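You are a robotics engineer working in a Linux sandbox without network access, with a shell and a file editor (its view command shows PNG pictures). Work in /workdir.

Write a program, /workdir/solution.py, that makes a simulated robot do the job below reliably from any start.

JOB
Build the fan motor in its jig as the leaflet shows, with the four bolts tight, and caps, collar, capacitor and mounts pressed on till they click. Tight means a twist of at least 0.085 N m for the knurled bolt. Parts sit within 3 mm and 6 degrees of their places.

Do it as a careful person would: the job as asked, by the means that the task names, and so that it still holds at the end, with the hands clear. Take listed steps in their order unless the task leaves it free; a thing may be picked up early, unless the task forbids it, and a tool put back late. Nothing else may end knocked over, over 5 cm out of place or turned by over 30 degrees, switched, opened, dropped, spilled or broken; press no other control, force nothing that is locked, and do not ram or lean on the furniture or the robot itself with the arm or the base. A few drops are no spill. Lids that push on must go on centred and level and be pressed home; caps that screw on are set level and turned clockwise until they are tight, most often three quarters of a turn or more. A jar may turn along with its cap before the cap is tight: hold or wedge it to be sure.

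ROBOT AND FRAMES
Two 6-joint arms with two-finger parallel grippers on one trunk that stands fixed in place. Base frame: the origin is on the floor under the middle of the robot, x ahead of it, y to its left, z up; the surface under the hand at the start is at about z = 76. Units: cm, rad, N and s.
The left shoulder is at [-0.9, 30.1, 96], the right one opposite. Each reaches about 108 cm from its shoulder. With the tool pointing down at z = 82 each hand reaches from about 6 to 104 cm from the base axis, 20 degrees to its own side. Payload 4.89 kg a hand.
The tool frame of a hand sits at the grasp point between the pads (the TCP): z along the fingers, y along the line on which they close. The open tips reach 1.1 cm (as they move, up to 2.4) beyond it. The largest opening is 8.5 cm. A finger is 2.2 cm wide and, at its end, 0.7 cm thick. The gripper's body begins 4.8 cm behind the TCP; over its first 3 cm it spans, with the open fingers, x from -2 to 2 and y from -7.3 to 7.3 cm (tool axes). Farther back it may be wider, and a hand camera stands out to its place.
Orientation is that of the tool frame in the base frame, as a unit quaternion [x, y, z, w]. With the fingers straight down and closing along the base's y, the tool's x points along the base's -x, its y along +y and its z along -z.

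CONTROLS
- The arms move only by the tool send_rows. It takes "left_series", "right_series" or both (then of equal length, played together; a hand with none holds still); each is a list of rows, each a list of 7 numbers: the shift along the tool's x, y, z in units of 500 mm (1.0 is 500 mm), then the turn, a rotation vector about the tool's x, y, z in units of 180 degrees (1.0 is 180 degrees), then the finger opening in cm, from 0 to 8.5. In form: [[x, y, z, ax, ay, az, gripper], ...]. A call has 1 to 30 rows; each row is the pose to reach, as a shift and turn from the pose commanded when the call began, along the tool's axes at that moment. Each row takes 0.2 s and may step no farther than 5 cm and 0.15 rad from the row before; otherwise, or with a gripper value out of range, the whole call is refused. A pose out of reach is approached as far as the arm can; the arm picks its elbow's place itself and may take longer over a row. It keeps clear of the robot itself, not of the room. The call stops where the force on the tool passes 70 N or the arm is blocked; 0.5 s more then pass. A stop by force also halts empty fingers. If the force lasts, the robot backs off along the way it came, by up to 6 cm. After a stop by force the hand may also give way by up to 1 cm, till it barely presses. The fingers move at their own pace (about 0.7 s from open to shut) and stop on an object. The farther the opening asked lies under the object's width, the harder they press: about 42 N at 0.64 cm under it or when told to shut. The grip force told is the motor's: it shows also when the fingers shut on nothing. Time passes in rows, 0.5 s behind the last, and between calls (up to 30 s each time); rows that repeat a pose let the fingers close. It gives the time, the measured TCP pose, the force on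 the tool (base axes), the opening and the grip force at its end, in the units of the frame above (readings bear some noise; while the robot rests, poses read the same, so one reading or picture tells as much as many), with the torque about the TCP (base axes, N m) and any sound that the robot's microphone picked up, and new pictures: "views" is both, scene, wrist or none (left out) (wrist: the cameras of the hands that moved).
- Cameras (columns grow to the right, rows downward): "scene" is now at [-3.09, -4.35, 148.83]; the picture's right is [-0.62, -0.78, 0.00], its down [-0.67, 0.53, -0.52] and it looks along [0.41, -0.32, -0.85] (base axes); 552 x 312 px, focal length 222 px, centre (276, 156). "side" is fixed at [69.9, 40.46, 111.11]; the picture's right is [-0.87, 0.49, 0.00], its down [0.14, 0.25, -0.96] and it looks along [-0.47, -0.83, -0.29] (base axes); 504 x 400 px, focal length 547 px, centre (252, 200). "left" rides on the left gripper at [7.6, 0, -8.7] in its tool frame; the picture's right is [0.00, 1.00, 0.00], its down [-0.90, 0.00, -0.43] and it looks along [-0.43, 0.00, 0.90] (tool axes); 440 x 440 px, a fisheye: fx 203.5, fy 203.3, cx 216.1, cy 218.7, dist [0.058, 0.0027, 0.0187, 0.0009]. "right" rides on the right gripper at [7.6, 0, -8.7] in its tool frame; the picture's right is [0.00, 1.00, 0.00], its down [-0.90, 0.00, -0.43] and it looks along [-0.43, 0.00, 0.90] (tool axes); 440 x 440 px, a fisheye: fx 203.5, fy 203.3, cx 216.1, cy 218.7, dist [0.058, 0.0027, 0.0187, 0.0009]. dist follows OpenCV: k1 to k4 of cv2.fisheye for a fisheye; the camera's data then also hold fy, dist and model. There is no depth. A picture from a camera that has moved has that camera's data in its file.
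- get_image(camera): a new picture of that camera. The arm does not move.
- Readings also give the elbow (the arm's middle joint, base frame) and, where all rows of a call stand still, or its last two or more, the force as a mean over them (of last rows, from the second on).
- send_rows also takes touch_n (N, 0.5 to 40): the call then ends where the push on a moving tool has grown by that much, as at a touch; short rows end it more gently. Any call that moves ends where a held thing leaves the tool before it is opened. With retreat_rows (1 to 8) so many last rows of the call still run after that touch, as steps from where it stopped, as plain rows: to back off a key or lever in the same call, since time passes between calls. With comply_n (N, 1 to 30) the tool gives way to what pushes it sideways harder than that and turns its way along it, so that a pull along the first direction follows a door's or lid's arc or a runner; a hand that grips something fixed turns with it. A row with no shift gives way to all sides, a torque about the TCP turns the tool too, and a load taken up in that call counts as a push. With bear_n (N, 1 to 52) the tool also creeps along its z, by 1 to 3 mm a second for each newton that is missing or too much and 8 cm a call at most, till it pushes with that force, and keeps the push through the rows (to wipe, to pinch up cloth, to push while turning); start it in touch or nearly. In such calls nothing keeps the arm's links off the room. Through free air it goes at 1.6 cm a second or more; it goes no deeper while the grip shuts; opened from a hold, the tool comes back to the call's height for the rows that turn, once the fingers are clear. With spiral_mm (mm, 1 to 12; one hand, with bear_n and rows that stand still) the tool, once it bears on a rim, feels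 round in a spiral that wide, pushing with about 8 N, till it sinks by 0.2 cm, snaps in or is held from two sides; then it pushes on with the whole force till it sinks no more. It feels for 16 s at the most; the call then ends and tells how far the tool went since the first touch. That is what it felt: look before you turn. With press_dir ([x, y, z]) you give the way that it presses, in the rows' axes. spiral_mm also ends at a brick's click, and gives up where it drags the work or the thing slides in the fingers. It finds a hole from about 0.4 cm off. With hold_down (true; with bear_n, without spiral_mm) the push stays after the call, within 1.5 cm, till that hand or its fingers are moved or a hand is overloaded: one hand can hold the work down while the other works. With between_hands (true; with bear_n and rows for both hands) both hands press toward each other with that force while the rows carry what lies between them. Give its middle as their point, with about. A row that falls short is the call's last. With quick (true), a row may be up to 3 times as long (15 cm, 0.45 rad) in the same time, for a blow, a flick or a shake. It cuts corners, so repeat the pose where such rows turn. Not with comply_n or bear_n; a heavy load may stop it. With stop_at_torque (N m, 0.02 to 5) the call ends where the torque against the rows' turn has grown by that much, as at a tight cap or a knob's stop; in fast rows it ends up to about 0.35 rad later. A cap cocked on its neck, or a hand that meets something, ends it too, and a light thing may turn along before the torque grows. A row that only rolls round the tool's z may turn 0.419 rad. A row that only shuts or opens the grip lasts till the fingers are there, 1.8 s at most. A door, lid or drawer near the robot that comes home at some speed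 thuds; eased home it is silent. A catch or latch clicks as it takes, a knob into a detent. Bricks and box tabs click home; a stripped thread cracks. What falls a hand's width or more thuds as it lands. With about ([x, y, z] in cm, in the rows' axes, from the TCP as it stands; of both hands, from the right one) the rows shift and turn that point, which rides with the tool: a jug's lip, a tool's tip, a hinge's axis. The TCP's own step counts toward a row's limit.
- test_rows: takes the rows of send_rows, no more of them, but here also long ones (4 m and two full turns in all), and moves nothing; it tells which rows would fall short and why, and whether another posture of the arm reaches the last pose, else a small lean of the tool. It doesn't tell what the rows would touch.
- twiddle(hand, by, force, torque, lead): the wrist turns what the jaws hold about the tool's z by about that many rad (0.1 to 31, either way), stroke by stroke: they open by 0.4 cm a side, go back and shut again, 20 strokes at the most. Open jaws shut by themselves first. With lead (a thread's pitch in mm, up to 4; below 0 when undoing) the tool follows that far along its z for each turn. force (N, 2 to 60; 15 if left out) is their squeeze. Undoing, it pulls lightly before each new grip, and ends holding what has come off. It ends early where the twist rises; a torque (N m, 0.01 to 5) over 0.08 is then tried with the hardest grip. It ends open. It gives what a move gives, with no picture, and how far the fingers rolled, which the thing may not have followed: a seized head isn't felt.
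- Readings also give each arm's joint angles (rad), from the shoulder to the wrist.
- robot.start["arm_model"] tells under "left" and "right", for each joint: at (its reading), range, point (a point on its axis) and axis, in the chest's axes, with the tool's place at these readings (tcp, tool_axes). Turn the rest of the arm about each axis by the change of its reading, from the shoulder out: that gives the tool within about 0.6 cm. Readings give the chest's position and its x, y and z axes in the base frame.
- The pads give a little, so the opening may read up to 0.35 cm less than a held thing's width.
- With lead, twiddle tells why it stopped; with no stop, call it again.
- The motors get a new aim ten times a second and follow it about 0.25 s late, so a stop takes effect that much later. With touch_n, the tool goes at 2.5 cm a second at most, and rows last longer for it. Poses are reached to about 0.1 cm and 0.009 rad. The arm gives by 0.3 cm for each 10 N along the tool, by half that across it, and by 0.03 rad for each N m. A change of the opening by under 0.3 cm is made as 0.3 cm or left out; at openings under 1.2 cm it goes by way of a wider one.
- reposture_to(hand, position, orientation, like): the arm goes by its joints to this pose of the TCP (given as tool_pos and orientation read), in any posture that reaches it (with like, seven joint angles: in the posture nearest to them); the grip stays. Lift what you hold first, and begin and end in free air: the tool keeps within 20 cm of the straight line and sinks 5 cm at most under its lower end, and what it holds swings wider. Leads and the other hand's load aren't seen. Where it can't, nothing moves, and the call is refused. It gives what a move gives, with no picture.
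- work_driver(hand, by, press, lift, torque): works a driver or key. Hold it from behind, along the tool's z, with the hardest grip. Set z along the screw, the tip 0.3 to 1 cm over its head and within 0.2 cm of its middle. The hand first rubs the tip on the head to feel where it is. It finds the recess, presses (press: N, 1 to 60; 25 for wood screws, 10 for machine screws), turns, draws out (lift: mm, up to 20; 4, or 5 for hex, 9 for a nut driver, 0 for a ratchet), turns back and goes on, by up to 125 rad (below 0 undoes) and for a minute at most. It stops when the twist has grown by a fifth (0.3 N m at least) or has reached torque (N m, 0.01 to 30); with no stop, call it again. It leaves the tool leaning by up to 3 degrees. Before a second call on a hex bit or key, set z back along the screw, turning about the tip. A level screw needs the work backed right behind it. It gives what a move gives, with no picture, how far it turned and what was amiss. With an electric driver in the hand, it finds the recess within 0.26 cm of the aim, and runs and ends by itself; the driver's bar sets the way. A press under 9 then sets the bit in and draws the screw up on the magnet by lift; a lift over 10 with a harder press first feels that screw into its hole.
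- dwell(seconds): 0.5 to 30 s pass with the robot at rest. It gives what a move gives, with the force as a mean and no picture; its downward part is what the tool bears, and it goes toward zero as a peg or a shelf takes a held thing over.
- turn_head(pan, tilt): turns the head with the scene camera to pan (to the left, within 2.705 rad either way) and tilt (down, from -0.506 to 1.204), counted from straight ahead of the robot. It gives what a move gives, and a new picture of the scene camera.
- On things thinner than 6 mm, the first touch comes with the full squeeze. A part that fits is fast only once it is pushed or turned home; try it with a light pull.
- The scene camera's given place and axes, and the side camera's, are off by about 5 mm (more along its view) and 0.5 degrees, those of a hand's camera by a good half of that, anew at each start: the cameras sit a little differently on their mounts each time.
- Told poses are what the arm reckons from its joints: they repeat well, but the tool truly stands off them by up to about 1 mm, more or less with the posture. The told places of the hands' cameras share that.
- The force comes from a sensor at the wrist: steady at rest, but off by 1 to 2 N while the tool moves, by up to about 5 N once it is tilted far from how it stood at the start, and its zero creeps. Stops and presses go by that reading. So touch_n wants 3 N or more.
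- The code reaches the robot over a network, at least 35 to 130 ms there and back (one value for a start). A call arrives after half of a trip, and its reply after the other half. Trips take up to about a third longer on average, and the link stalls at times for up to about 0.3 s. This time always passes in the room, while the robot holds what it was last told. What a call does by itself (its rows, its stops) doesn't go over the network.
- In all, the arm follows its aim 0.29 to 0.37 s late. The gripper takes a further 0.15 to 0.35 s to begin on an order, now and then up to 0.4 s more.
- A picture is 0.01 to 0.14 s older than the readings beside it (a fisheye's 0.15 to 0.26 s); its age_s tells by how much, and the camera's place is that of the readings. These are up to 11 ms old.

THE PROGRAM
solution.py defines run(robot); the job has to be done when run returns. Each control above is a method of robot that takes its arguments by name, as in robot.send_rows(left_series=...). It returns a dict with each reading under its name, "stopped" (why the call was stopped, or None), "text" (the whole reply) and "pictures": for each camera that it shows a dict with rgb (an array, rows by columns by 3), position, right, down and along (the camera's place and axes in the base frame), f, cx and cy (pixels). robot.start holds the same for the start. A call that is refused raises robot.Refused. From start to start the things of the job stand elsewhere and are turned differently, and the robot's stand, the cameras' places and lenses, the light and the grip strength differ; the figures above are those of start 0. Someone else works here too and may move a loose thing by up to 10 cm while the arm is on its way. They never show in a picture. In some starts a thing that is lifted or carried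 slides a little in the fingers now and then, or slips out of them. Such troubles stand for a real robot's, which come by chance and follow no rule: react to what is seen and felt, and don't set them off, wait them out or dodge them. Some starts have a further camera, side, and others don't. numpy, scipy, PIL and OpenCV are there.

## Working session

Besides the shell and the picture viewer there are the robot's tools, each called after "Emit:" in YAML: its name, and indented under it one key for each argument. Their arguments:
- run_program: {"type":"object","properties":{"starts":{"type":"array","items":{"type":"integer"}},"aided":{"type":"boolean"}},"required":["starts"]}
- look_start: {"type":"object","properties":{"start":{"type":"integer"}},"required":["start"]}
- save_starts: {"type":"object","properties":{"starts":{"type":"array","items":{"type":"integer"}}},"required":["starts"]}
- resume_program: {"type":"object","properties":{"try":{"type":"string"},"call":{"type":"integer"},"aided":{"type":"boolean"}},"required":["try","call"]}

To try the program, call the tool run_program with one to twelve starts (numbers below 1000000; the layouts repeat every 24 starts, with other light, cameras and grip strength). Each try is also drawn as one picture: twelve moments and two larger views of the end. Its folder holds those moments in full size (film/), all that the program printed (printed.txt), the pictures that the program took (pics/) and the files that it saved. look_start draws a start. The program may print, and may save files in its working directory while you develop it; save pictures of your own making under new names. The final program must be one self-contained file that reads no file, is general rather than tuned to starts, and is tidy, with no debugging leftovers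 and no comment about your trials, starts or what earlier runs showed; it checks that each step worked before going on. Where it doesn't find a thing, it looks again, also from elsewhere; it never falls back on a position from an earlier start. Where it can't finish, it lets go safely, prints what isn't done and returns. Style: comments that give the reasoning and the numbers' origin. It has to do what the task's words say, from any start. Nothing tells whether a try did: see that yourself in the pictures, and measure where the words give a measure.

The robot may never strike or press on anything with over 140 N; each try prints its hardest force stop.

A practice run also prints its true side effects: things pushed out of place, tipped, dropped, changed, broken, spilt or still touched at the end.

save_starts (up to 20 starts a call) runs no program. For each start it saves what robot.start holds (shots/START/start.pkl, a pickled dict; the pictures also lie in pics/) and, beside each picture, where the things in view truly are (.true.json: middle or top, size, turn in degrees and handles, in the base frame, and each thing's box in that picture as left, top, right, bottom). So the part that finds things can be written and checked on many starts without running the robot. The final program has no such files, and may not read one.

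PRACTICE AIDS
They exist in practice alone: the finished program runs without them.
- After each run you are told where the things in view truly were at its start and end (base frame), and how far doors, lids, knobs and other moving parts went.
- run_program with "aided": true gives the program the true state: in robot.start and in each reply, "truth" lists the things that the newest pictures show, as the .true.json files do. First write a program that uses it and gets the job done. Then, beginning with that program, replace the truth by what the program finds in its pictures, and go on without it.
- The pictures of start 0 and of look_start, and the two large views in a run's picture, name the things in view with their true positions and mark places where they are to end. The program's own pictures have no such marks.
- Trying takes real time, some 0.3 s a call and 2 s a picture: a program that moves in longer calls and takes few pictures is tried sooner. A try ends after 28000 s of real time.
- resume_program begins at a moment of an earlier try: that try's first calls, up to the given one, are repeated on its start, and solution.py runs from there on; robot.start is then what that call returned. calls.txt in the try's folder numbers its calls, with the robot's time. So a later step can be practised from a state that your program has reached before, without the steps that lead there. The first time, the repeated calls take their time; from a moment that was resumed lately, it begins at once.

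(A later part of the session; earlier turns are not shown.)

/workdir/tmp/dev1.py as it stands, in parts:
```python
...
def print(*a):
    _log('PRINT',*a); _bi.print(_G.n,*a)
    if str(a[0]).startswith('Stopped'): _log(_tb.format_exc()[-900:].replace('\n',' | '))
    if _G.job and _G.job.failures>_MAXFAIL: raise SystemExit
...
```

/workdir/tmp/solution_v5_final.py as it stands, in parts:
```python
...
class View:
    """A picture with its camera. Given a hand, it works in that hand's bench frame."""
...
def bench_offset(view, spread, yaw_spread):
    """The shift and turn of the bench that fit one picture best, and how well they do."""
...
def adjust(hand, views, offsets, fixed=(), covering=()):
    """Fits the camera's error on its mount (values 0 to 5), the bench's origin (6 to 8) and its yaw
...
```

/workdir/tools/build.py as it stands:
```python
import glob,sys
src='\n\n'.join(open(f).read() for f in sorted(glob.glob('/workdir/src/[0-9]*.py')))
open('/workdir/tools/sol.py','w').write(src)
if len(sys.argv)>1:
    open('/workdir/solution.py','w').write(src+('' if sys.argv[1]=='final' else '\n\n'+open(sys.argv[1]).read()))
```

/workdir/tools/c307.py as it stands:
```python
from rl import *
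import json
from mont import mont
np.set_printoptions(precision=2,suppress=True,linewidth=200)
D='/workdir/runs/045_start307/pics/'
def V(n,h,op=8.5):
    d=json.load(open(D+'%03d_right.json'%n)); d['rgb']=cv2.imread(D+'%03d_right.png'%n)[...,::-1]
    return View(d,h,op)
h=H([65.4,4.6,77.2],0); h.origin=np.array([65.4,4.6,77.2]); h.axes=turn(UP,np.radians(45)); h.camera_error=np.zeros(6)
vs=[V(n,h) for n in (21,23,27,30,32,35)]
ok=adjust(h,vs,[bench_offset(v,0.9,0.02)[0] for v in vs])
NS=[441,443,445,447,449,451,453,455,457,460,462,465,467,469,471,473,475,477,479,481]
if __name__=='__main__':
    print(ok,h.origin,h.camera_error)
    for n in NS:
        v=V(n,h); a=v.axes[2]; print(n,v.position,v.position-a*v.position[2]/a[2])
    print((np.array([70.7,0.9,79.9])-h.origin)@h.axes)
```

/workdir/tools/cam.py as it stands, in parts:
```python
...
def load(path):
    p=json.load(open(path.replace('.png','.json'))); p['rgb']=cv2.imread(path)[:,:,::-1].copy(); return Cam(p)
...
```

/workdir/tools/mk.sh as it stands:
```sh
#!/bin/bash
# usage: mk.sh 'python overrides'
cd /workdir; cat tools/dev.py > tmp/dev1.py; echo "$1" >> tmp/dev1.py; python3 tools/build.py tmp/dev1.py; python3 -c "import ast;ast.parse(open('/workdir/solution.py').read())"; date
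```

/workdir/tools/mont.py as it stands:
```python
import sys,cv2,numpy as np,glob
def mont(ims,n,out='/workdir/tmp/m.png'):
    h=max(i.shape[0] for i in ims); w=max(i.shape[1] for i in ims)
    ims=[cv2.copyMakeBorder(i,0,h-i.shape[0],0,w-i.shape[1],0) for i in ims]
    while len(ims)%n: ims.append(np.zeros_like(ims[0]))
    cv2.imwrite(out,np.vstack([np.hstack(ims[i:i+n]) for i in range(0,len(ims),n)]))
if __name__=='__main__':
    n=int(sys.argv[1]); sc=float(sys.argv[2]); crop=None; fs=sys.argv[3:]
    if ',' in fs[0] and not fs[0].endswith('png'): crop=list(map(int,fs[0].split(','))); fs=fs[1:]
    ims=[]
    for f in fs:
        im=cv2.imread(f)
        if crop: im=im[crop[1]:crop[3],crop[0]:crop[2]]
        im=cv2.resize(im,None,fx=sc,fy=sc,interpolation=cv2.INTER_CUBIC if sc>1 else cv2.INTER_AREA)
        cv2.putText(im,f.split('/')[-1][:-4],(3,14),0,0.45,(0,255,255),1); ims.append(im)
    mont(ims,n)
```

```bash
cd /workdir/tools && cat > c307e.py <<'E'
from c307 import *
h.origin=h.origin.copy(); h.origin[2]=77.2
adjust(h,vs,np.zeros((6,4)),fixed=[8])
def VL(n,g):
    d=json.load(open(D+'%03d_left.json'%n)); d['rgb']=cv2.imread(D+'%03d_left.png'%n)[...,::-1]
    return View(d,g,8.5)
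g=H(h.origin,np.radians(45)); g.camera_error=np.zeros(6)
ws=[VL(n,g) for n in (44,46,50,52,55,58)]
print(adjust(g,ws,[bench_offset(v,0.9,0.004)[0] for v in ws]),h.origin,g.origin)
st=dict(hands=[dict(name=n,origin=x.origin,axes=x.axes,camera_error=x.camera_error,balance=x.balance) for n,x in (('right',h),('left',g))],unparked=['right'],i=11,unsure=True,loose=[],n=315)
pickle.dump(st,open('/workdir/runs/045_start307/state_315.pkl','wb'))
E
python3 c307e.py && cd /workdir && bash tools/mk.sh "_RESUME=('045_start307',315,14,315); _MAXFAIL=8; _INHAND=False"
```

```text
True [65.41  4.63 77.2 ] [65.41  4.61 77.18]
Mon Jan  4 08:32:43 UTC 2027
```

Emit:
resume_program:
  try: "045_start307"
  call: 315

```text
start 307: the program ran to its end; ended at 1234 s after 186 calls; force stops 0; side effects: none; picture: runs/046_start307/film.png
truly, at the start (base frame, cm): sleeve bearing middle [59.0, -10.3, 77.9], turned 103.0 degrees; felt ring middle [50.6, 7.4, 78.3], turned -45.0 degrees; stator middle [59.8, 23.5, 78.9], turned -61.0 degrees; rotor middle [51.6, 30.7, 83.5], turned -104.0 degrees; nylon spacer middle [44.0, 7.4, 77.7], turned -44.0 degrees; fibre washer middle [53.0, 0.0, 78.1], turned -45.0 degrees; front bracket middle [76.2, -0.4, 78.7], turned -42.0 degrees; sleeve bearing middle [54.8, 4.2, 77.9], turned 20.0 degrees; felt ring middle [46.3, 11.7, 78.3], turned -45.0 degrees; black bearing cap middle [53.5, 14.9, 77.7], turned -169.0 degrees; knurled bolt middle [77.6, -19.2, 80.3], turned -45.0 degrees; knurled bolt middle [80.8, -16.1, 80.3], turned -45.0 degrees; knurled bolt middle [84.0, -12.9, 80.3], turned -45.0 degrees; knurled bolt middle [87.2, -9.7, 80.3], turned -45.0 degrees; brass bearing cap middle [68.7, -8.1, 77.7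], turned -9.0 degrees; shaft collar middle [60.2, -1.1, 77.6], turned -59.0 degrees
truly, at the end (base frame, cm): sleeve bearing middle [65.4, 4.6, 86.1], turned 132.0 degrees; felt ring middle [65.5, 4.6, 80.1], turned -77.0 degrees; stator middle [65.5, 4.6, 82.4], turned -46.0 degrees; rotor middle [65.4, 4.6, 83.9], turned -150.0 degrees; nylon spacer middle [65.5, 4.6, 84.2], turned -45.0 degrees; fibre washer middle [65.5, 4.7, 84.8], turned -61.0 degrees; front bracket middle [65.4, 4.6, 84.4], turned -45.0 degrees; sleeve bearing middle [65.5, 4.6, 79.9], turned 19.0 degrees; felt ring middle [65.5, 4.6, 86.3], turned -30.0 degrees; black bearing cap middle [65.4, 4.6, 80.3], turned -140.0 degrees; knurled bolt middle [68.9, 4.6, 83.8], turned -88.0 degrees; knurled bolt middle [65.5, 8.1, 83.8], turned -21.0 degrees; knurled bolt middle [65.4, 1.2, 83.8], turned -59.0 degrees; knurled bolt middle [62.0, 4.7, 83.8], turned 112.0 degrees; brass bearing cap middle [68.7, -8.1, 77.7], turned -9.0 degrees; shaft collar middle [60.2, -1.1, 77.6], turned -59.0 degrees
```

```bash
cd /workdir && grep -vE "touch |send_rows" runs/046_start307/log.txt | cut -c1-260 | head -60
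```

```text
316 747 STEP 11 bolt real 1507 cpu 1
338 785  exam REFUTED bolt [-16.94   1.68   0.68] T90 s0.70
358 827  exam REFUTED bolt [  4.94 -25.79   3.15] T0 s0.48
364 845  exam REFUTED bolt [-16.98  -1.79   0.68] T90 s0.70
364 845 STOCK 8 / 8 capac(-8,-22 T90 1.27) | brass(-7,-11 T0 1.30) | bolt(-8,-26 T0 1.13) | felt (-9,18 T0 1.33) | colla(-8,-0 T0 1.35) | rubbe(-4,-18 T90 1.18) | rubbe(-17,-30 T46 1.04) | bolt(1,-6 T90 1.04)
370 873  exam bolt [ 1.12 -6.35  2.68] T90 s0.95 
370 873  pick right c1.2 L0/0 op1.0 held [ 2.62  0.   -0.3 ] to [-13.95 -11.35   0.68] T90
376 912    w 0.36 27.9 miss [-0.02  0.   -0.  ]
388 935  exam bolt [-13.96  -8.31   0.68] T90 s1.12 
388 935  pick right c3.6 L53/37 op1.0 held [2.73 0.   4.1 ] to [-2.45  2.45  3.6 ] T0
394 948    w 1.33 24.9 miss [ 0.04  0.   -0.06]
442 1081    tight 0.145
445 1086 STEP 12 bolt real 2376 cpu 115
447 1089  exam bolt [ -8.07 -25.55   3.15] T0 s1.26 
447 1089  pick right c0.1 L0/0 op1.0 held [0.   0.   4.77] to [ 2.45 -2.45  3.6 ] T0
454 1100    w 1.33 26.8 miss [ 0.    0.   -0.04]
481 1194    tight 0.125
484 1198 STEP 13 felt ring real 2782 cpu 116
486 1202  exam felt ring [-8.53 18.49  1.1 ] T0 s1.32 
486 1202  pick right c0.1 L0/0 op1.0 held [0.  0.  0.1] to [0.  0.  8.8] T0
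493 1211    w 2.2 8.8 miss [-0.04  0.   -0.  ]
501 1234 STEP 14 brass cap real 2850 cpu 117
501 1234 END real 2850 cpu 117
```

View /workdir/runs/046_start307/film.png

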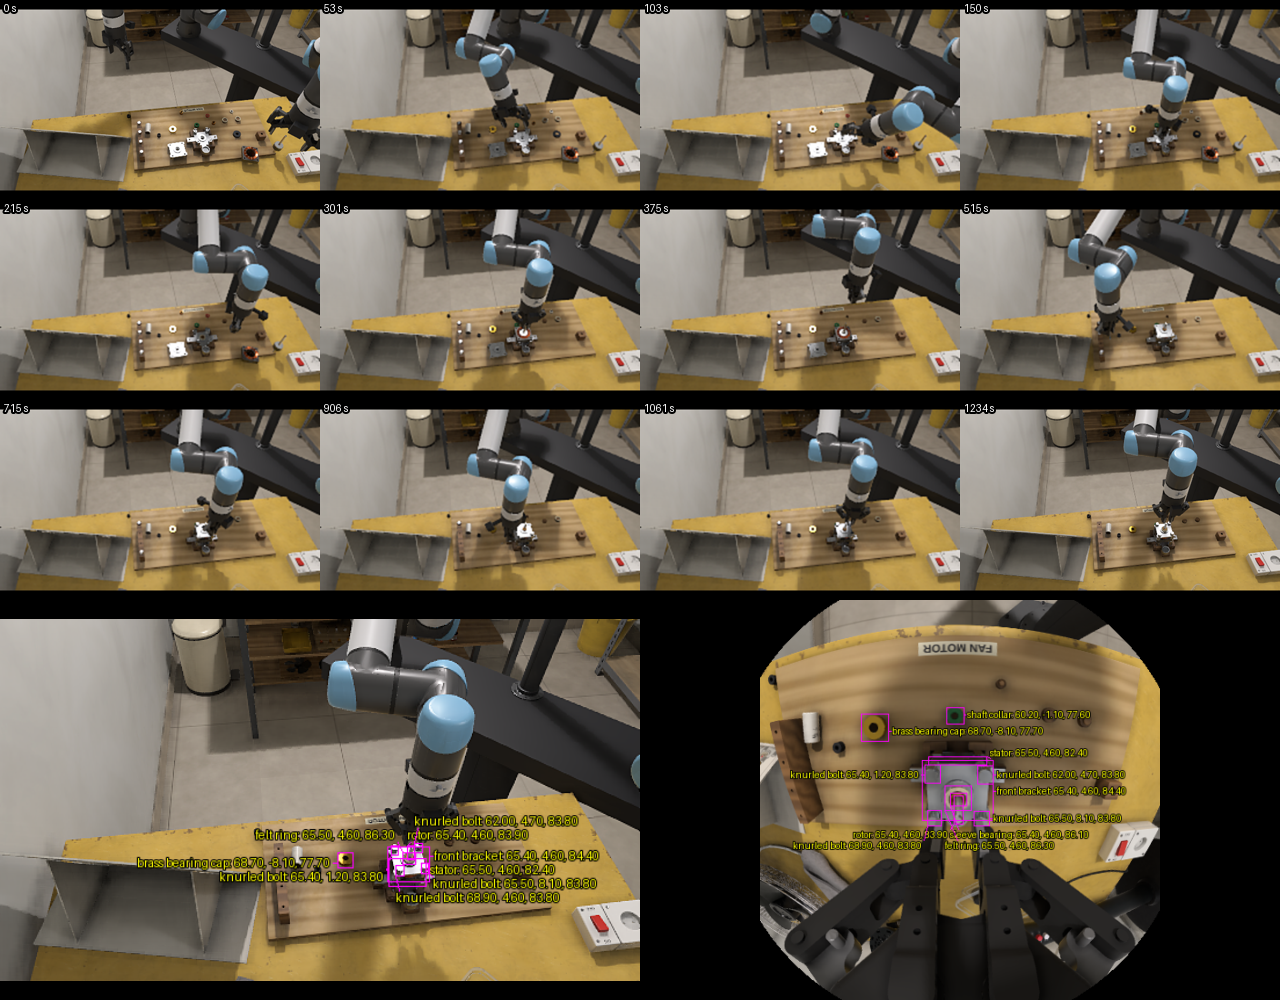

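```bash
cd /workdir && python3 tools/build.py final && rm -rf tmp/src_v6 && cp -r src tmp/src_v6 && python3 -m py_compile solution.py && diff tmp/solution_v5_final.py solution.py; md5sum solution.py; awk 'length>100' solution.py | wc -l
```

```text
1235c1235
<         if kind in LARGE:   # on the motor, no paint stands out
---
>         if kind in (*LARGE, BOLT):   # on the motor, steel does not stand out
1236a1237,1238
>             if kind is BOLT:   # its heavy head can hold it on any ledge of the jig
>                 spots = grid(np.r_[-6:7:2], np.r_[-6:7:2], (0,))
1238c1240
<             yield from spots[ground(spots, shunned) == TABLE_Z]
---
>             yield from spots[(ground(spots, JIG) > 0) & (ground(spots, shunned) == TABLE_Z)]
4df96c88b6755389e0c55ecad3afa90a  solution.py
0
```

Emit:
run_program:
  starts: [396,397,398,399,400,401,402,403,404,405,406,407]

```text
start 396: the program ran to its end; ended at 1496 s after 603 calls; force stops 0; side effects: none; picture: runs/047_start396/film.png
truly, at the start (base frame, cm): sleeve bearing middle [69.2, 12.6, 77.9], turned -140.0 degrees; felt ring middle [61.2, 11.0, 78.3], turned -45.0 degrees; stator middle [60.1, 35.0, 78.5], turned 145.0 degrees; rotor middle [68.4, 28.5, 83.5], turned -164.0 degrees; nylon spacer middle [62.4, 14.8, 77.7], turned -20.0 degrees; fibre washer middle [63.6, 3.5, 78.1], turned -45.0 degrees; front bracket middle [88.4, 0.0, 78.7], turned -45.0 degrees; sleeve bearing middle [60.3, 22.8, 77.9], turned -11.0 degrees; felt ring middle [56.9, 15.2, 78.3], turned -45.0 degrees; black bearing cap middle [52.7, 25.4, 77.7], turned 155.0 degrees; knurled bolt middle [88.2, -15.7, 80.3], turned -45.0 degrees; knurled bolt middle [91.4, -12.6, 80.3], turned -45.0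 degrees; knurled bolt middle [94.6, -9.4, 80.3], turned -45.0 degrees; knurled bolt middle [97.8, -6.2, 80.3], turned -45.0 degrees; brass bearing cap middle [77.9, -6.4, 77.7], turned 0.0 degrees; shaft collar middle [66.6, 16.8, 77.6], turned -43.0 degrees
truly, at the end (base frame, cm): sleeve bearing middle [76.0, 8.1, 79.9], turned 100.0 degrees; felt ring middle [76.0, 8.1, 80.1], turned -18.0 degrees; stator middle [76.0, 8.1, 82.4], turned 135.0 degrees; rotor middle [76.0, 8.1, 83.9], turned -165.0 degrees; nylon spacer middle [76.0, 8.1, 84.2], turned -6.0 degrees; fibre washer middle [76.0, 8.1, 84.8], turned -61.0 degrees; front bracket middle [76.0, 8.1, 84.4], turned -135.0 degrees; sleeve bearing middle [76.0, 8.1, 86.1], turned -54.0 degrees; felt ring middle [76.0, 8.1, 86.3], turned -81.0 degrees; black bearing cap middle [76.0, 8.1, 80.3], turned 110.0 degrees; knurled bolt middle [79.5, 8.1, 83.8], turned -43.0 degrees; knurled bolt middle [76.1, 11.6, 83.8], turned -91.0 degrees; knurled bolt middle [76.0, 4.7, 83.8], turned 25.0 degrees; knurled bolt middle [72.6, 8.1, 83.8], turned -48.0 degrees; brass bearing cap middle [76.0, 8.1, 86.5], turned 41.0 degrees; shaft collar middle [76.0, 8.1, 87.5], turned -58.0 degrees
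The fan motor is built.

start 397: the program ran to its end; ended at 1649 s after 683 calls; force stops 0; side effects: none; picture: runs/047_start397/film.png
truly, at the start (base frame, cm): sleeve bearing middle [61.6, 26.1, 77.9], turned 139.0 degrees; felt ring middle [64.7, 14.5, 78.3], turned -45.0 degrees; stator middle [59.7, 36.1, 78.3], turned 7.0 degrees; rotor middle [67.9, 30.5, 83.5], turned 132.0 degrees; nylon spacer middle [52.3, 13.2, 77.7], turned 88.0 degrees; fibre washer middle [67.2, 7.1, 78.1], turned -45.0 degrees; front bracket middle [71.4, 22.9, 78.7], turned 12.0 degrees; sleeve bearing middle [61.9, 1.4, 76.7], turned 116.0 degrees; felt ring middle [60.5, 18.7, 78.3], turned -45.0 degrees; black bearing cap middle [45.3, 20.6, 77.1], turned 70.0 degrees; knurled bolt middle [91.7, -12.2, 80.3], turned -45.0 degrees; knurled bolt middle [94.9, -9.0, 80.3], turned -45.0 degrees; knurled bolt middle [98.1, -5.8, 80.3], turned -45.0 degrees; knurled bolt middle [101.3, -2.7, 80.3], turned -45.0 degrees; brass bearing cap middle [72.1, 12.9, 77.7], turned -45.0 degrees; shaft collar middle [68.4, 1.4, 77.6], turned 98.0 degrees
truly, at the end (base frame, cm): sleeve bearing middle [79.6, 11.7, 86.1], turned 161.0 degrees; felt ring middle [79.6, 11.6, 80.1], turned -46.0 degrees; stator middle [79.6, 11.7, 82.4], turned 45.0 degrees; rotor middle [79.6, 11.6, 83.9], turned 148.0 degrees; nylon spacer middle [79.7, 11.6, 84.2], turned 72.0 degrees; fibre washer middle [79.6, 11.7, 84.8], turned -60.0 degrees; front bracket middle [79.6, 11.7, 84.4], turned 45.0 degrees; sleeve bearing middle [79.6, 11.6, 79.9], turned 176.0 degrees; felt ring middle [79.6, 11.7, 86.3], turned -31.0 degrees; black bearing cap middle [79.6, 11.7,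 80.3], turned 44.0 degrees; knurled bolt middle [83.1, 11.6, 83.8], turned -44.0 degrees; knurled bolt middle [79.6, 15.1, 83.8], turned 23.0 degrees; knurled bolt middle [79.6, 8.2, 83.8], turned 60.0 degrees; knurled bolt middle [76.1, 11.7, 83.8], turned -66.0 degrees; brass bearing cap middle [79.6, 11.7, 86.5], turned -180.0 degrees; shaft collar middle [79.6, 11.6, 87.5], turned 104.0 degrees
Trying again: stopped in row 1 (left hand): the held thing left the tool; the commanded pose is now the measured one.
Trying again: stopped in row 4 (left hand): the held thing left the tool; the commanded pose is now the measured one.
The fan motor is built.

start 398: the program ran to its end; ended at 1445 s after 559 calls; force stops 0; side effects: none; picture: runs/047_start398/film.png
truly, at the start (base frame, cm): sleeve bearing middle [69.3, -7.1, 77.9], turned -39.0 degrees; felt ring middle [76.0, 14.5, 78.3], turned -90.0 degrees; stator middle [93.2, 25.9, 78.9], turned 91.0 degrees; rotor middle [87.0, 31.7, 82.3], turned 85.0 degrees; nylon spacer middle [67.6, 26.1, 77.7], turned -110.0 degrees; fibre washer middle [72.5, 7.5, 78.1], turned -90.0 degrees; front bracket middle [91.8, -11.9, 78.7], turned -92.0 degrees; sleeve bearing middle [69.3, 8.9, 77.9], turned 149.0 degrees; felt ring middle [76.0, 20.5, 78.3], turned -90.0 degrees; black bearing cap middle [73.6, 29.2, 77.7], turned -13.0 degrees; knurled bolt middle [76.2, -23.5, 80.3], turned -90.0 degrees; knurled bolt middle [80.7, -23.5, 80.3], turned -90.0 degrees; knurled bolt middle [85.2, -23.5, 80.3], turned -90.0 degrees; knurled bolt middle [89.7, -23.5, 80.3], turned -90.0 degrees; brass bearing cap middle [68.5, 15.7, 77.7], turned 31.0 degrees; shaft collar middle [80.5, -17.0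, 77.6], turned -15.0 degrees
truly, at the end (base frame, cm): sleeve bearing middle [84.6, 2.0, 86.1], turned -28.0 degrees; felt ring middle [84.5, 1.9, 80.1], turned -118.0 degrees; stator middle [84.5, 2.0, 82.4], turned 89.0 degrees; rotor middle [84.6, 2.0, 83.9], turned 16.0 degrees; nylon spacer middle [84.6, 2.0, 84.2], turned -164.0 degrees; fibre washer middle [84.6, 2.0, 84.8], turned -59.0 degrees; front bracket middle [84.5, 2.0, 84.4], turned -1.0 degrees; sleeve bearing middle [84.5, 2.0, 79.9], turned 163.0 degrees; felt ring middle [84.5, 2.0, 86.3], turned -121.0 degrees; black bearing cap middle [84.5, 2.0, 80.3], turned -58.0 degrees; knurled bolt middle [86.9, -0.5, 83.8], turned -103.0 degrees; knurled bolt middle [87.0, 4.4, 83.8], turned 144.0 degrees; knurled bolt middle [82.0, -0.4, 83.8], turned 169.0 degrees; knurled bolt middle [82.1, 4.5, 83.8], turned -15.0 degrees; brass bearing cap middle [84.5, 2.0, 86.5], turned -10.0 degrees; shaft collar middle [84.6, 2.0, 87.5], turned -15.0 degrees
The fan motor is built.

start 399: the program ran to its end; ended at 1347 s after 578 calls; force stops 0; side effects: none; picture: runs/047_start399/film.png
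truly, at the start (base frame, cm): sleeve bearing middle [76.6, -7.4, 77.9], turned -76.0 degrees; felt ring middle [54.1, 18.0, 78.3], turned -45.0 degrees; stator middle [63.8, 31.8, 78.9], turned -166.0 degrees; rotor middle [47.0, 39.0, 82.3], turned 65.0 degrees; nylon spacer middle [60.9, 0.9, 77.7], turned 71.0 degrees; fibre washer middle [56.6, 10.6, 78.1], turned -45.0 degrees; front bracket middle [86.1, 5.9, 78.7], turned -100.0 degrees; sleeve bearing middle [37.5, 20.8, 77.9], turned -77.0 degrees; felt ring middle [49.9, 22.3, 78.3], turned -45.0 degrees; black bearing cap middle [42.6, 31.8, 77.2], turned -94.0 degrees; knurled bolt middle [81.1, -8.7, 80.3], turned -45.0 degrees; knurled bolt middle [84.3, -5.5, 80.3], turned -45.0 degrees; knurled bolt middle [87.5, -2.3, 80.3], turned -45.0 degrees; knurled bolt middle [90.7, 0.9, 80.3], turned -45.0 degrees; brass bearing cap middle [47.3, 11.0, 77.7], turned -8.0 degrees; shaft collar middle [53.0, 5.3, 77.6], turned -91.0 degrees
truly, at the end (base frame, cm): sleeve bearing middle [69.0, 15.2, 79.9], turned -151.0 degrees; felt ring middle [68.9, 15.2, 80.1], turned -16.0 degrees; stator middle [69.0, 15.2, 82.4], turned -135.0 degrees; rotor middle [69.0, 15.2, 83.9], turned 80.0 degrees; nylon spacer middle [69.0, 15.2, 84.2], turned 72.0 degrees; fibre washer middle [68.9, 15.1, 84.8], turned -46.0 degrees; front bracket middle [68.9, 15.1, 84.4], turned -45.0 degrees; sleeve bearing middle [69.0, 15.2, 86.1], turned -125.0 degrees; felt ring middle [69.0, 15.2, 86.3], turned -79.0 degrees; black bearing cap middle [68.9, 15.2, 80.3], turned -18.0 degrees; knurled bolt middle [72.4, 15.2, 83.8], turned -131.0 degrees; knurled bolt middle [69.0, 18.7, 83.8], turned -79.0 degrees; knurled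 bolt middle [68.9, 11.7, 83.8], turned -90.0 degrees; knurled bolt middle [65.5, 15.2, 83.8], turned -67.0 degrees; brass bearing cap middle [68.9, 15.1, 86.5], turned 38.0 degrees; shaft collar middle [69.0, 15.2, 87.5], turned -91.0 degrees
The fan motor is built.

start 400: the program ran to its end; ended at 1346 s after 586 calls; force stops 0; side effects: none; picture: runs/047_start400/film.png
truly, at the start (base frame, cm): sleeve bearing middle [40.8, 25.5, 76.7], turned -12.0 degrees; felt ring middle [54.1, 11.0, 78.3], turned -45.0 degrees; stator middle [64.8, 23.1, 78.9], turned 162.0 degrees; rotor middle [59.4, 29.3, 83.5], turned 41.0 degrees; nylon spacer middle [52.3, -0.1, 77.7], turned 125.0 degrees; fibre washer middle [56.6, 3.5, 78.1], turned -45.0 degrees; front bracket middle [83.0, 2.7, 78.7], turned 91.0 degrees; sleeve bearing middle [70.6, -0.4, 77.9], turned -60.0 degrees; felt ring middle [49.9, 15.2, 78.3], turned -45.0 degrees; black bearing cap middle [44.6, 7.3, 77.7], turned -77.0 degrees; knurled bolt middle [81.1, -15.7, 80.3], turned -45.0 degrees; knurled bolt middle [84.3, -12.6, 80.3], turned -45.0 degrees; knurled bolt middle [87.5, -9.4, 80.3], turned -45.0 degrees; knurled bolt middle [90.7, -6.2, 80.3], turned -45.0 degrees; brass bearing cap middle [75.3, -19.7, 77.7], turned -10.0 degrees; shaft collar middle [57.9, -3.7, 77.6], turned -81.0 degrees
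truly, at the end (base frame, cm): sleeve bearing middle [69.0, 8.2, 86.1], turned -2.0 degrees; felt ring middle [68.9, 8.2, 80.1], turned -37.0 degrees; stator middle [68.9, 8.2, 82.4], turned -135.0 degrees; rotor middle [68.9, 8.2, 83.9], turned 40.0 degrees; nylon spacer middle [68.9, 8.2, 84.2], turned 140.0 degrees; fibre washer middle [69.0, 8.2, 84.8], turned -46.0 degrees; front bracket middle [68.9, 8.2, 84.4], turned 135.0 degrees; sleeve bearing middle [68.9, 8.2, 79.9], turned -45.0 degrees; felt ring middle [69.0, 8.1, 86.3], turned -14.0 degrees; black bearing cap middle [68.9, 8.2, 80.3], turned -62.0 degrees; knurled bolt middle [72.4, 8.1, 83.8], turned -109.0 degrees; knurled bolt middle [68.9, 11.6, 83.8], turned -23.0 degrees; knurled bolt middle [68.9, 4.7, 83.8], turned -61.0 degrees; knurled bolt middle [65.5, 8.2, 83.8], turned 112.0 degrees; brass bearing cap middle [68.9, 8.2, 86.5], turned -10.0 degrees; shaft collar middle [68.9, 8.2, 87.5], turned -96.0 degrees
Trying again: stopped in row 2 (right hand): the held thing left the tool; the commanded pose is now the measured one.
The fan motor is built.

start 401: the program ran to its end; ended at 1540 s after 613 calls; force stops 0; side effects: none; picture: runs/047_start401/film.png
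truly, at the start (base frame, cm): sleeve bearing middle [41.2, 24.4, 76.7], turned 45.0 degrees; felt ring middle [61.2, 18.1, 78.3], turned -45.0 degrees; stator middle [70.7, 32.1, 78.9], turned 39.0 degrees; rotor middle [55.0, 41.2, 82.3], turned 59.0 degrees; nylon spacer middle [67.4, 21.4, 77.7], turned 172.0 degrees; fibre washer middle [63.6, 10.6, 78.1], turned -45.0 degrees; front bracket middle [90.2, 5.0, 78.7], turned -85.0 degrees; sleeve bearing middle [61.9, 30.1, 77.9], turned -165.0 degrees; felt ring middle [56.9, 22.3, 78.3], turned -45.0 degrees; black bearing cap middle [51.7, 17.2, 77.7], turned 98.0 degrees; knurled bolt middle [88.2, -8.6, 80.3], turned -45.0 degrees; knurled bolt middle [91.4, -5.4, 80.3], turned -45.0 degrees; knurled bolt middle [94.6, -2.3, 80.3], turned -45.0 degrees; knurled bolt middle [97.8, 0.9, 80.3], turned -45.0 degrees; brass bearing cap middle [84.5, -2.3, 77.7], turned 166.0 degrees; shaft collar middle [85.5, -13.0, 77.6], turned 32.0 degrees
truly, at the end (base frame, cm): felt ring middle [76.0, 15.2, 80.1], turned -17.0 degrees; stator middle [76.0, 15.2, 82.4], turned 45.0 degrees; rotor middle [76.0, 15.2, 83.9], turned 6.0 degrees; front bracket middle [76.0, 15.2, 84.4], turned -45.0 degrees; felt ring middle [76.0, 15.2, 86.3], turned -81.0 degrees; black bearing cap middle [76.0, 15.3, 80.3], turned 53.0 degrees; knurled bolt middle [79.5, 15.3, 83.8], turned -24.0 degrees; knurled bolt middle [76.0, 18.7, 83.8], turned -80.0 degrees; knurled bolt middle [76.0, 11.8, 83.8], turned -103.0 degrees; knurled bolt middle [72.5, 15.3, 83.8], turned -62.0 degrees; brass bearing cap middle [76.0, 15.2, 86.5], turned 151.0 degrees; shaft collar middle [76.0, 15.2, 87.5], turned 47.0 degrees; round capacitor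 middle [80.1, 19.4, 81.4], turned -169.0 degrees; rubber mount middle [79.8, 11.5, 79.9], turned -157.0 degrees; rubber mount middle [72.2, 19.1, 79.9], turned -57.0 degrees
Trying again: the sleeve bearing is no longer where it was seen.
The fan motor is built.

start 402: the program ran to its end; ended at 1589 s after 660 calls; force stops 0; side effects: none; picture: runs/047_start402/film.png
truly, at the start (base frame, cm): sleeve bearing middle [49.7, 13.2, 77.9], turned -115.0 degrees; felt ring middle [50.6, 7.4, 78.3], turned -45.0 degrees; stator middle [53.9, 26.3, 78.9], turned 98.0 degrees; rotor middle [48.2, 32.5, 82.3], turned 76.0 degrees; nylon spacer middle [55.6, 15.2, 77.7], turned 104.0 degrees; fibre washer middle [53.0, 0.0, 78.1], turned -45.0 degrees; front bracket middle [61.9, 18.3, 78.7], turned 114.0 degrees; sleeve bearing middle [53.5, -5.4, 77.9], turned 123.0 degrees; felt ring middle [46.3, 11.7, 78.3], turned -45.0 degrees; black bearing cap middle [38.1, 15.9, 77.7], turned 168.0 degrees; knurled bolt middle [77.6, -19.3, 80.3], turned -45.0 degrees; knurled bolt middle [80.8, -16.1, 80.3], turned -45.0 degrees; knurled bolt middle [84.0, -12.9, 80.3], turned -45.0 degrees; knurled bolt middle [87.2, -9.7, 80.3], turned -45.0 degrees; brass bearing cap middle [67.5, -9.1, 77.7], turned -116.0 degrees; shaft collar middle [61.6, -18.9, 77.1], turned -16.0 degrees
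truly, at the end (base frame, cm): sleeve bearing middle [65.4, 4.6, 86.1], turned -119.0 degrees; felt ring middle [65.5, 4.5, 80.1], turned -70.0 degrees; stator middle [65.5, 4.6, 82.4], turned 45.0 degrees; rotor middle [65.5, 4.6, 83.9], turned 75.0 degrees; nylon spacer middle [65.5, 4.5, 84.2], turned 72.0 degrees; fibre washer middle [65.5, 4.5, 84.8], turned -46.0 degrees; front bracket middle [65.4, 4.6, 84.4], turned 44.0 degrees; sleeve bearing middle [65.5, 4.6, 79.9], turned 137.0 degrees; felt ring middle [65.4, 4.6, 86.3], turned 179.0 degrees; black bearing cap middle [65.4, 4.6, 80.3], turned 92.0 degrees; knurled bolt middle [68.9, 4.6, 83.8], turned -88.0 degrees; knurled bolt middle [65.5, 8.0, 83.8], turned -48.0 degrees; knurled bolt middle [65.4, 1.1, 83.8], turned -59.0 degrees; knurled bolt middle [62.0, 4.6, 83.8], turned -123.0 degrees; brass bearing cap middle [65.4, 4.6, 86.5], turned -115.0 degrees; shaft collar middle [65.5, 4.6, 87.5], turned -18.0 degrees
Trying again: the black cap has moved.
Trying again: the black cap is no longer where it was seen.
Trying again: stopped in row 2 (right hand): the held thing left the tool; the commanded pose is now the measured one.
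The fan motor is built.

start 403: the program ran to its end; ended at 1336 s after 575 calls; force stops 0; side effects: none; picture: runs/047_start403/film.png
truly, at the start (base frame, cm): sleeve bearing middle [59.0, -10.3, 77.9], turned 103.0 degrees; felt ring middle [50.6, 7.4, 78.3], turned -45.0 degrees; stator middle [59.8, 23.5, 78.9], turned -61.0 degrees; rotor middle [51.6, 30.7, 83.5], turned -104.0 degrees; nylon spacer middle [44.0, 7.4, 77.7], turned -44.0 degrees; fibre washer middle [53.0, 0.0, 78.1], turned -45.0 degrees; front bracket middle [76.2, -0.4, 78.7], turned -42.0 degrees; sleeve bearing middle [54.8, 4.2, 77.9], turned 20.0 degrees; felt ring middle [46.3, 11.7, 78.3], turned -45.0 degrees; black bearing cap middle [53.5, 14.9, 77.7], turned -169.0 degrees; knurled bolt middle [77.6, -19.2, 80.3], turned -45.0 degrees; knurled bolt middle [80.8, -16.1, 80.3], turned -45.0 degrees; knurled bolt middle [84.0, -12.9, 80.3], turned -45.0 degrees; knurled bolt middle [87.2, -9.7, 80.3], turned -45.0 degrees; brass bearing cap middle [68.7, -8.1, 77.7], turned -9.0 degrees; shaft collar middle [60.2, -1.1, 77.6], turned -59.0 degrees
truly, at the end (base frame, cm): sleeve bearing middle [65.4, 4.6, 86.1], turned 88.0 degrees; felt ring middle [65.4, 4.6, 80.1], turned -75.0 degrees; stator middle [65.4, 4.6, 82.4], turned -45.0 degrees; rotor middle [65.5, 4.6, 83.9], turned -135.0 degrees; nylon spacer middle [65.5, 4.6, 84.2], turned -89.0 degrees; fibre washer middle [65.5, 4.7, 84.8], turned -30.0 degrees; front bracket middle [65.4, 4.6, 84.4], turned -136.0 degrees; sleeve bearing middle [65.4, 4.6, 79.9], turned 34.0 degrees; felt ring middle [65.4, 4.6, 86.3], turned -29.0 degrees; black bearing cap middle [65.4, 4.6,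 80.3], turned -169.0 degrees; knurled bolt middle [68.9, 4.6, 83.8], turned 12.0 degrees; knurled bolt middle [65.4, 8.1, 83.8], turned -71.0 degrees; knurled bolt middle [65.4, 1.1, 83.8], turned 111.0 degrees; knurled bolt middle [61.9, 4.6, 83.8], turned -115.0 degrees; brass bearing cap middle [65.4, 4.6, 86.5], turned -39.0 degrees; shaft collar middle [65.5, 4.6, 87.5], turned 16.0 degrees
Trying again: stopped in row 6 (right hand): the held thing left the tool; the commanded pose is now the measured one.
The fan motor is built.

start 404: the program ran to its end; ended at 1802 s after 768 calls; force stops 0; side effects: none; picture: runs/047_start404/film.png
truly, at the start (base frame, cm): sleeve bearing middle [58.9, 16.2, 77.9], turned -21.0 degrees; felt ring middle [64.7, 7.5, 78.3], turned -45.0 degrees; stator middle [61.1, 31.3, 77.9], turned -83.0 degrees; rotor middle [76.1, 22.2, 82.3], turned -62.0 degrees; nylon spacer middle [54.9, 15.4, 77.7], turned 73.0 degrees; fibre washer middle [67.2, 0.0, 78.1], turned -45.0 degrees; front bracket middle [97.1, -1.0, 78.2], turned 129.0 degrees; sleeve bearing middle [59.2, 20.5, 77.9], turned 159.0 degrees; felt ring middle [60.5, 11.7, 78.3], turned -45.0 degrees; black bearing cap middle [52.9, 4.3, 77.4], turned 125.0 degrees; knurled bolt middle [91.8, -19.2, 80.3], turned -45.0 degrees; knurled bolt middle [94.9, -16.0, 80.3], turned -45.0 degrees; knurled bolt middle [98.1, -12.9, 80.3], turned -45.0 degrees; knurled bolt middle [101.3, -9.7, 80.3], turned -45.0 degrees; brass bearing cap middle [70.8, 6.3, 77.7], turned 13.0 degrees; shaft collar middle [81.5, -3.0, 77.6], turned 178.0 degrees
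truly, at the end (base frame, cm): felt ring middle [79.6, 4.6, 80.1], turned -11.0 degrees; stator middle [79.6, 4.6, 82.4], turned -46.0 degrees; rotor middle [79.6, 4.6, 83.9], turned -90.0 degrees; fibre washer middle [79.6, 4.6, 84.8], turned -53.0 degrees; front bracket middle [79.6, 4.6, 84.4], turned 134.0 degrees; sleeve bearing middle [79.6, 4.6, 86.1], turned 117.0 degrees; felt ring middle [79.6, 4.6, 86.3], turned -46.0 degrees; black bearing cap middle [79.6, 4.6, 80.3], turned -175.0 degrees; knurled bolt middle [83.0, 4.6, 83.8], turned -51.0 degrees; knurled bolt middle [79.6, 8.1, 83.8], turned -109.0 degrees; knurled bolt middle [76.1, 4.7, 83.8], turned -23.0 degrees; brass bearing cap middle [79.6, 4.6, 86.5], turned -74.0 degrees; shaft collar middle [79.6, 4.6, 87.5], turned -62.0 degrees; round capacitor middle [83.7, 8.7, 81.4], turned 11.0 degrees; rubber mount middle [83.3, 0.8, 79.9], turned -112.0 degrees; rubber mount middle [75.8, 8.5, 79.9], turned -57.0 degrees
Not set aside there: the stator does not go down to its place.
Trying again: the stator does not go down to its place.
Trying again: the sleeve bearing is loose or too high (3.28 cm).
Trying again: stopped in row 4 (right hand): the held thing left the tool; the commanded pose is now the measured one.
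The fan motor is built.

start 405: the program ran to its end; ended at 2206 s after 960 calls; force stops 0; side effects: none; picture: runs/047_start405/film.png
truly, at the start (base frame, cm): sleeve bearing middle [65.5, 20.2, 77.9], turned -72.0 degrees; felt ring middle [61.2, 18.0, 78.3], turned -45.0 degrees; stator middle [70.0, 26.0, 78.9], turned 44.0 degrees; rotor middle [75.0, 43.9, 77.6], turned 129.0 degrees; nylon spacer middle [53.5, 12.2, 77.7], turned -159.0 degrees; fibre washer middle [63.6, 10.6, 78.1], turned -45.0 degrees; front bracket middle [90.9, 5.9, 78.7], turned -126.0 degrees; sleeve bearing middle [58.5, 28.0, 77.9], turned -89.0 degrees; felt ring middle [56.9, 22.3, 78.3], turned -45.0 degrees; black bearing cap middle [42.6, 23.5, 77.3], turned 49.0 degrees; knurled bolt middle [88.2, -8.7, 80.3], turned -45.0 degrees; knurled bolt middle [91.4, -5.5, 80.3], turned -45.0 degrees; knurled bolt middle [94.6, -2.3, 80.3], turned -45.0 degrees; knurled bolt middle [97.8, 0.9, 80.3], turned -45.0 degrees; brass bearing cap middle [71.3, -3.7, 77.7], turned 180.0 degrees; shaft collar middle [74.7, -9.0, 77.6], turned -43.0 degrees
truly, at the end (base frame, cm): sleeve bearing middle [76.1, 15.2, 79.9], turned -27.0 degrees; felt ring middle [76.1, 15.2, 80.1], turned -16.0 degrees; stator middle [76.1, 15.2, 82.4], turned 45.0 degrees; rotor middle [76.2, 15.2, 83.9], turned -143.0 degrees; nylon spacer middle [76.2, 15.2, 84.2], turned -135.0 degrees; front bracket middle [76.2, 15.2, 84.4], turned 135.0 degrees; sleeve bearing middle [76.2, 15.2, 86.1], turned -92.0 degrees; felt ring middle [76.1, 15.2, 86.3], turned -70.0 degrees; black bearing cap middle [76.1, 15.2, 80.3], turned 87.0 degrees; knurled bolt middle [79.6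, 15.2, 83.8], turned -133.0 degrees; knurled bolt middle [76.1, 18.6, 83.8], turned -112.0 degrees; knurled bolt middle [76.1, 11.7, 83.8], turned -138.0 degrees; knurled bolt middle [72.7, 15.2, 83.8], turned -58.0 degrees; brass bearing cap middle [76.2, 15.2, 86.5], turned 151.0 degrees; shaft collar middle [76.2, 15.2, 87.5], turned -16.0 degrees; round capacitor middle [80.2, 19.3, 81.4], turned 177.0 degrees
Trying again: the sleeve bearing is no longer where it was seen.
Trying again: stopped in row 1 (left hand): the held thing left the tool; the commanded pose is now the measured one.
Trying again: the rotor is no longer where it was seen.
The board has shifted by 0.1 cm.
Trying again: the bolt does not go down to its place.
Trying again: stopped in row 3 (left hand): the held thing left the tool; the commanded pose is now the measured one.
The fan motor is built.

start 406: the program ran to its end; ended at 1491 s after 598 calls; force stops 0; side effects: none; picture: runs/047_start406/film.png
truly, at the start (base frame, cm): sleeve bearing middle [66.1, 13.8, 77.9], turned 100.0 degrees; felt ring middle [61.2, 11.0, 78.3], turned -45.0 degrees; stator middle [68.6, 27.3, 78.9], turned 118.0 degrees; rotor middle [60.0, 32.5, 83.5], turned -159.0 degrees; nylon spacer middle [53.5, 28.5, 76.5], turned -49.0 degrees; fibre washer middle [63.6, 3.6, 78.1], turned -45.0 degrees; front bracket middle [88.4, 0.0, 78.7], turned -45.0 degrees; sleeve bearing middle [72.2, -0.2, 77.9], turned -168.0 degrees; felt ring middle [56.9, 15.2, 78.3], turned -45.0 degrees; black bearing cap middle [49.1, 23.2, 77.3], turned -83.0 degrees; knurled bolt middle [88.2, -15.7, 80.3], turned -45.0 degrees; knurled bolt middle [91.4, -12.5, 80.3], turned -45.0 degrees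; knurled bolt middle [94.6, -9.3, 80.3], turned -45.0 degrees; knurled bolt middle [97.8, -6.1, 80.3], turned -45.0 degrees; brass bearing cap middle [79.1, -13.7, 77.7], turned 48.0 degrees; shaft collar middle [73.1, -12.4, 77.6], turned 55.0 degrees
truly, at the end (base frame, cm): sleeve bearing middle [76.1, 8.2, 86.1], turned 89.0 degrees; felt ring middle [76.0, 8.2, 80.1], turned -58.0 degrees; stator middle [76.0, 8.2, 82.4], turned 135.0 degrees; rotor middle [76.1, 8.2, 83.9], turned -159.0 degrees; nylon spacer middle [76.1, 8.2, 84.2], turned -124.0 degrees; fibre washer middle [76.1, 8.2, 84.8], turned -61.0 degrees; front bracket middle [76.0, 8.2, 84.4], turned -135.0 degrees; sleeve bearing middle [76.1, 8.2, 79.9], turned -138.0 degrees; felt ring middle [76.1, 8.2, 86.3], turned -71.0 degrees; black bearing cap middle [76.0, 8.2, 80.3], turned -97.0 degrees; knurled bolt middle [79.5, 8.2, 83.8], turned -39.0 degrees; knurled bolt middle [76.0, 11.7, 83.8], turned -98.0 degrees; knurled bolt middle [76.1, 4.7, 83.8], turned 22.0 degrees; knurled bolt middle [72.6, 8.2, 83.8], turned -43.0 degrees; brass bearing cap middle [76.0, 8.2, 86.5], turned 18.0 degrees; shaft collar middle [76.1, 8.2, 87.5], turned 85.0 degrees
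Trying again: the black cap has moved.
Trying again: the black cap is no longer where it was seen.
The fan motor is built.

start 407: the program ran to its end; ended at 1602 s after 678 calls; force stops 0; side effects: none; picture: runs/047_start407/film.png
truly, at the start (base frame, cm): sleeve bearing middle [54.4, 23.7, 77.9], turned 45.0 degrees; felt ring middle [54.1, 11.0, 78.3], turned -45.0 degrees; stator middle [50.8, 36.7, 77.7], turned -30.0 degrees; rotor middle [69.6, 35.2, 77.7], turned -43.0 degrees; nylon spacer middle [58.5, -0.7, 77.7], turned 4.0 degrees; fibre washer middle [56.6, 3.5, 78.1], turned -45.0 degrees; front bracket middle [83.7, 1.5, 78.7], turned 34.0 degrees; sleeve bearing middle [51.8, 20.1, 77.9], turned -136.0 degrees; felt ring middle [49.9, 15.2, 78.3], turned -45.0 degrees; black bearing cap middle [41.6, 23.7, 77.2], turned -2.0 degrees; knurled bolt middle [81.1, -15.7, 80.3], turned -45.0 degrees; knurled bolt middle [84.3, -12.6, 80.3], turned -45.0 degrees; knurled bolt middle [87.5, -9.4, 80.3], turned -45.0 degrees; knurled bolt middle [90.7, -6.2, 80.3], turned -45.0 degrees; brass bearing cap middle [69.5, -6.0, 77.7], turned -128.0 degrees; shaft collar middle [77.0, -19.4, 77.6], turned 165.0 degrees
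truly, at the end (base frame, cm): sleeve bearing middle [68.9, 8.2, 86.1], turned 16.0 degrees; felt ring middle [68.9, 8.2, 80.1], turned -40.0 degrees; stator middle [69.0, 8.1, 82.4], turned 45.0 degrees; rotor middle [68.9, 8.2, 83.9], turned -125.0 degrees; nylon spacer middle [69.0, 8.2, 84.2], turned 18.0 degrees; fibre washer middle [68.9, 8.2, 84.8], turned -61.0 degrees; front bracket middle [68.9, 8.1, 84.4], turned -45.0 degrees; sleeve bearing middle [68.9, 8.2, 79.9], turned -121.0 degrees; felt ring middle [68.9, 8.1, 86.3], turned 130.0 degrees; knurled bolt middle [72.4, 8.1, 83.8], turned -106.0 degrees; knurled bolt middle [69.0, 11.6, 83.8], turned -20.0 degrees; knurled bolt middle [68.9, 4.7, 83.8], turned -56.0 degrees; knurled bolt middle [65.5, 8.2, 83.8], turned 116.0 degrees; brass bearing cap middle [68.9, 8.1, 86.5], turned -158.0 degrees; shaft collar middle [68.9, 8.2, 87.5], turned 166.0 degrees; round capacitor middle [73.1, 12.2, 81.4], turned -175.0 degrees
Trying again: out of reach.
Trying again: stopped in row 3 (right hand): the held thing left the tool; the commanded pose is now the measured one.
Trying again: stopped in row 3 (right hand): the held thing left the tool; the commanded pose is now the measured one.
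Trying again: stopped in row 7 (right hand): the held thing left the tool; the commanded pose is now the measured one.
The fan motor is built.
```

```bash
cd /workdir && md5sum solution.py runs/047_start396/solution.py && grep -c "left the tool" runs/047_start*/printed.txt; ls runs/047_start405/film; python3 - <<'E'
import glob,numpy as np,cv2,sys
sys.path.insert(0,'tools')
from mont import mont
ims=[]
for d in sorted(glob.glob('runs/047_start*')):
    f=cv2.imread(d+'/film.png'); big=f[600:,:640]
    m=(big[...,0]>220)&(big[...,2]>220)&(big[...,1]<60)
    rows=np.flatnonzero(big.max((1,2))>10); top=rows[0]; hh=rows[-1]-top+1
    ys,xs=np.nonzero(m); u,v=np.median(xs)/640,(np.median(ys)-top)/hh
    fs=sorted(glob.glob(d+'/film/*')); 
    last=[x for x in fs if 'end' not in x][-1]
    im=cv2.imread(last); H,W=im.shape[:2]; r=int(W*0.085)
    im=cv2.copyMakeBorder(im,r,r,r,r,0); x,y=int(u*W)+r,int(v*H)+r+r//6
    c=cv2.resize(im[y-r:y+r,x-r:x+r],(360,360),interpolation=cv2.INTER_CUBIC)
    cv2.putText(c,d[-3:],(4,20),0,0.7,(0,255,255),2); ims.append(c)
print(last,H,W)
mont(ims,4,'tmp/ends047.png')
E
```

```text
4df96c88b6755389e0c55ecad3afa90a  solution.py
4df96c88b6755389e0c55ecad3afa90a  runs/047_start396/solution.py
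runs/047_start396/printed.txt:0
runs/047_start397/printed.txt:2
runs/047_start398/printed.txt:0
runs/047_start399/printed.txt:0
runs/047_start400/printed.txt:1
runs/047_start401/printed.txt:0
runs/047_start402/printed.txt:1
runs/047_start403/printed.txt:1
runs/047_start404/printed.txt:1
runs/047_start405/printed.txt:2
runs/047_start406/printed.txt:0
runs/047_start407/printed.txt:3
00_0s.png
01_82s.png
02_134s.png
03_217s.png
04_350s.png
05_559s.png
06_767s.png
07_1055s.png
08_1302s.png
09_1605s.png
10_1883s.png
11_2206s.png
runs/047_start407/film/11_1602s.png 400 640
```

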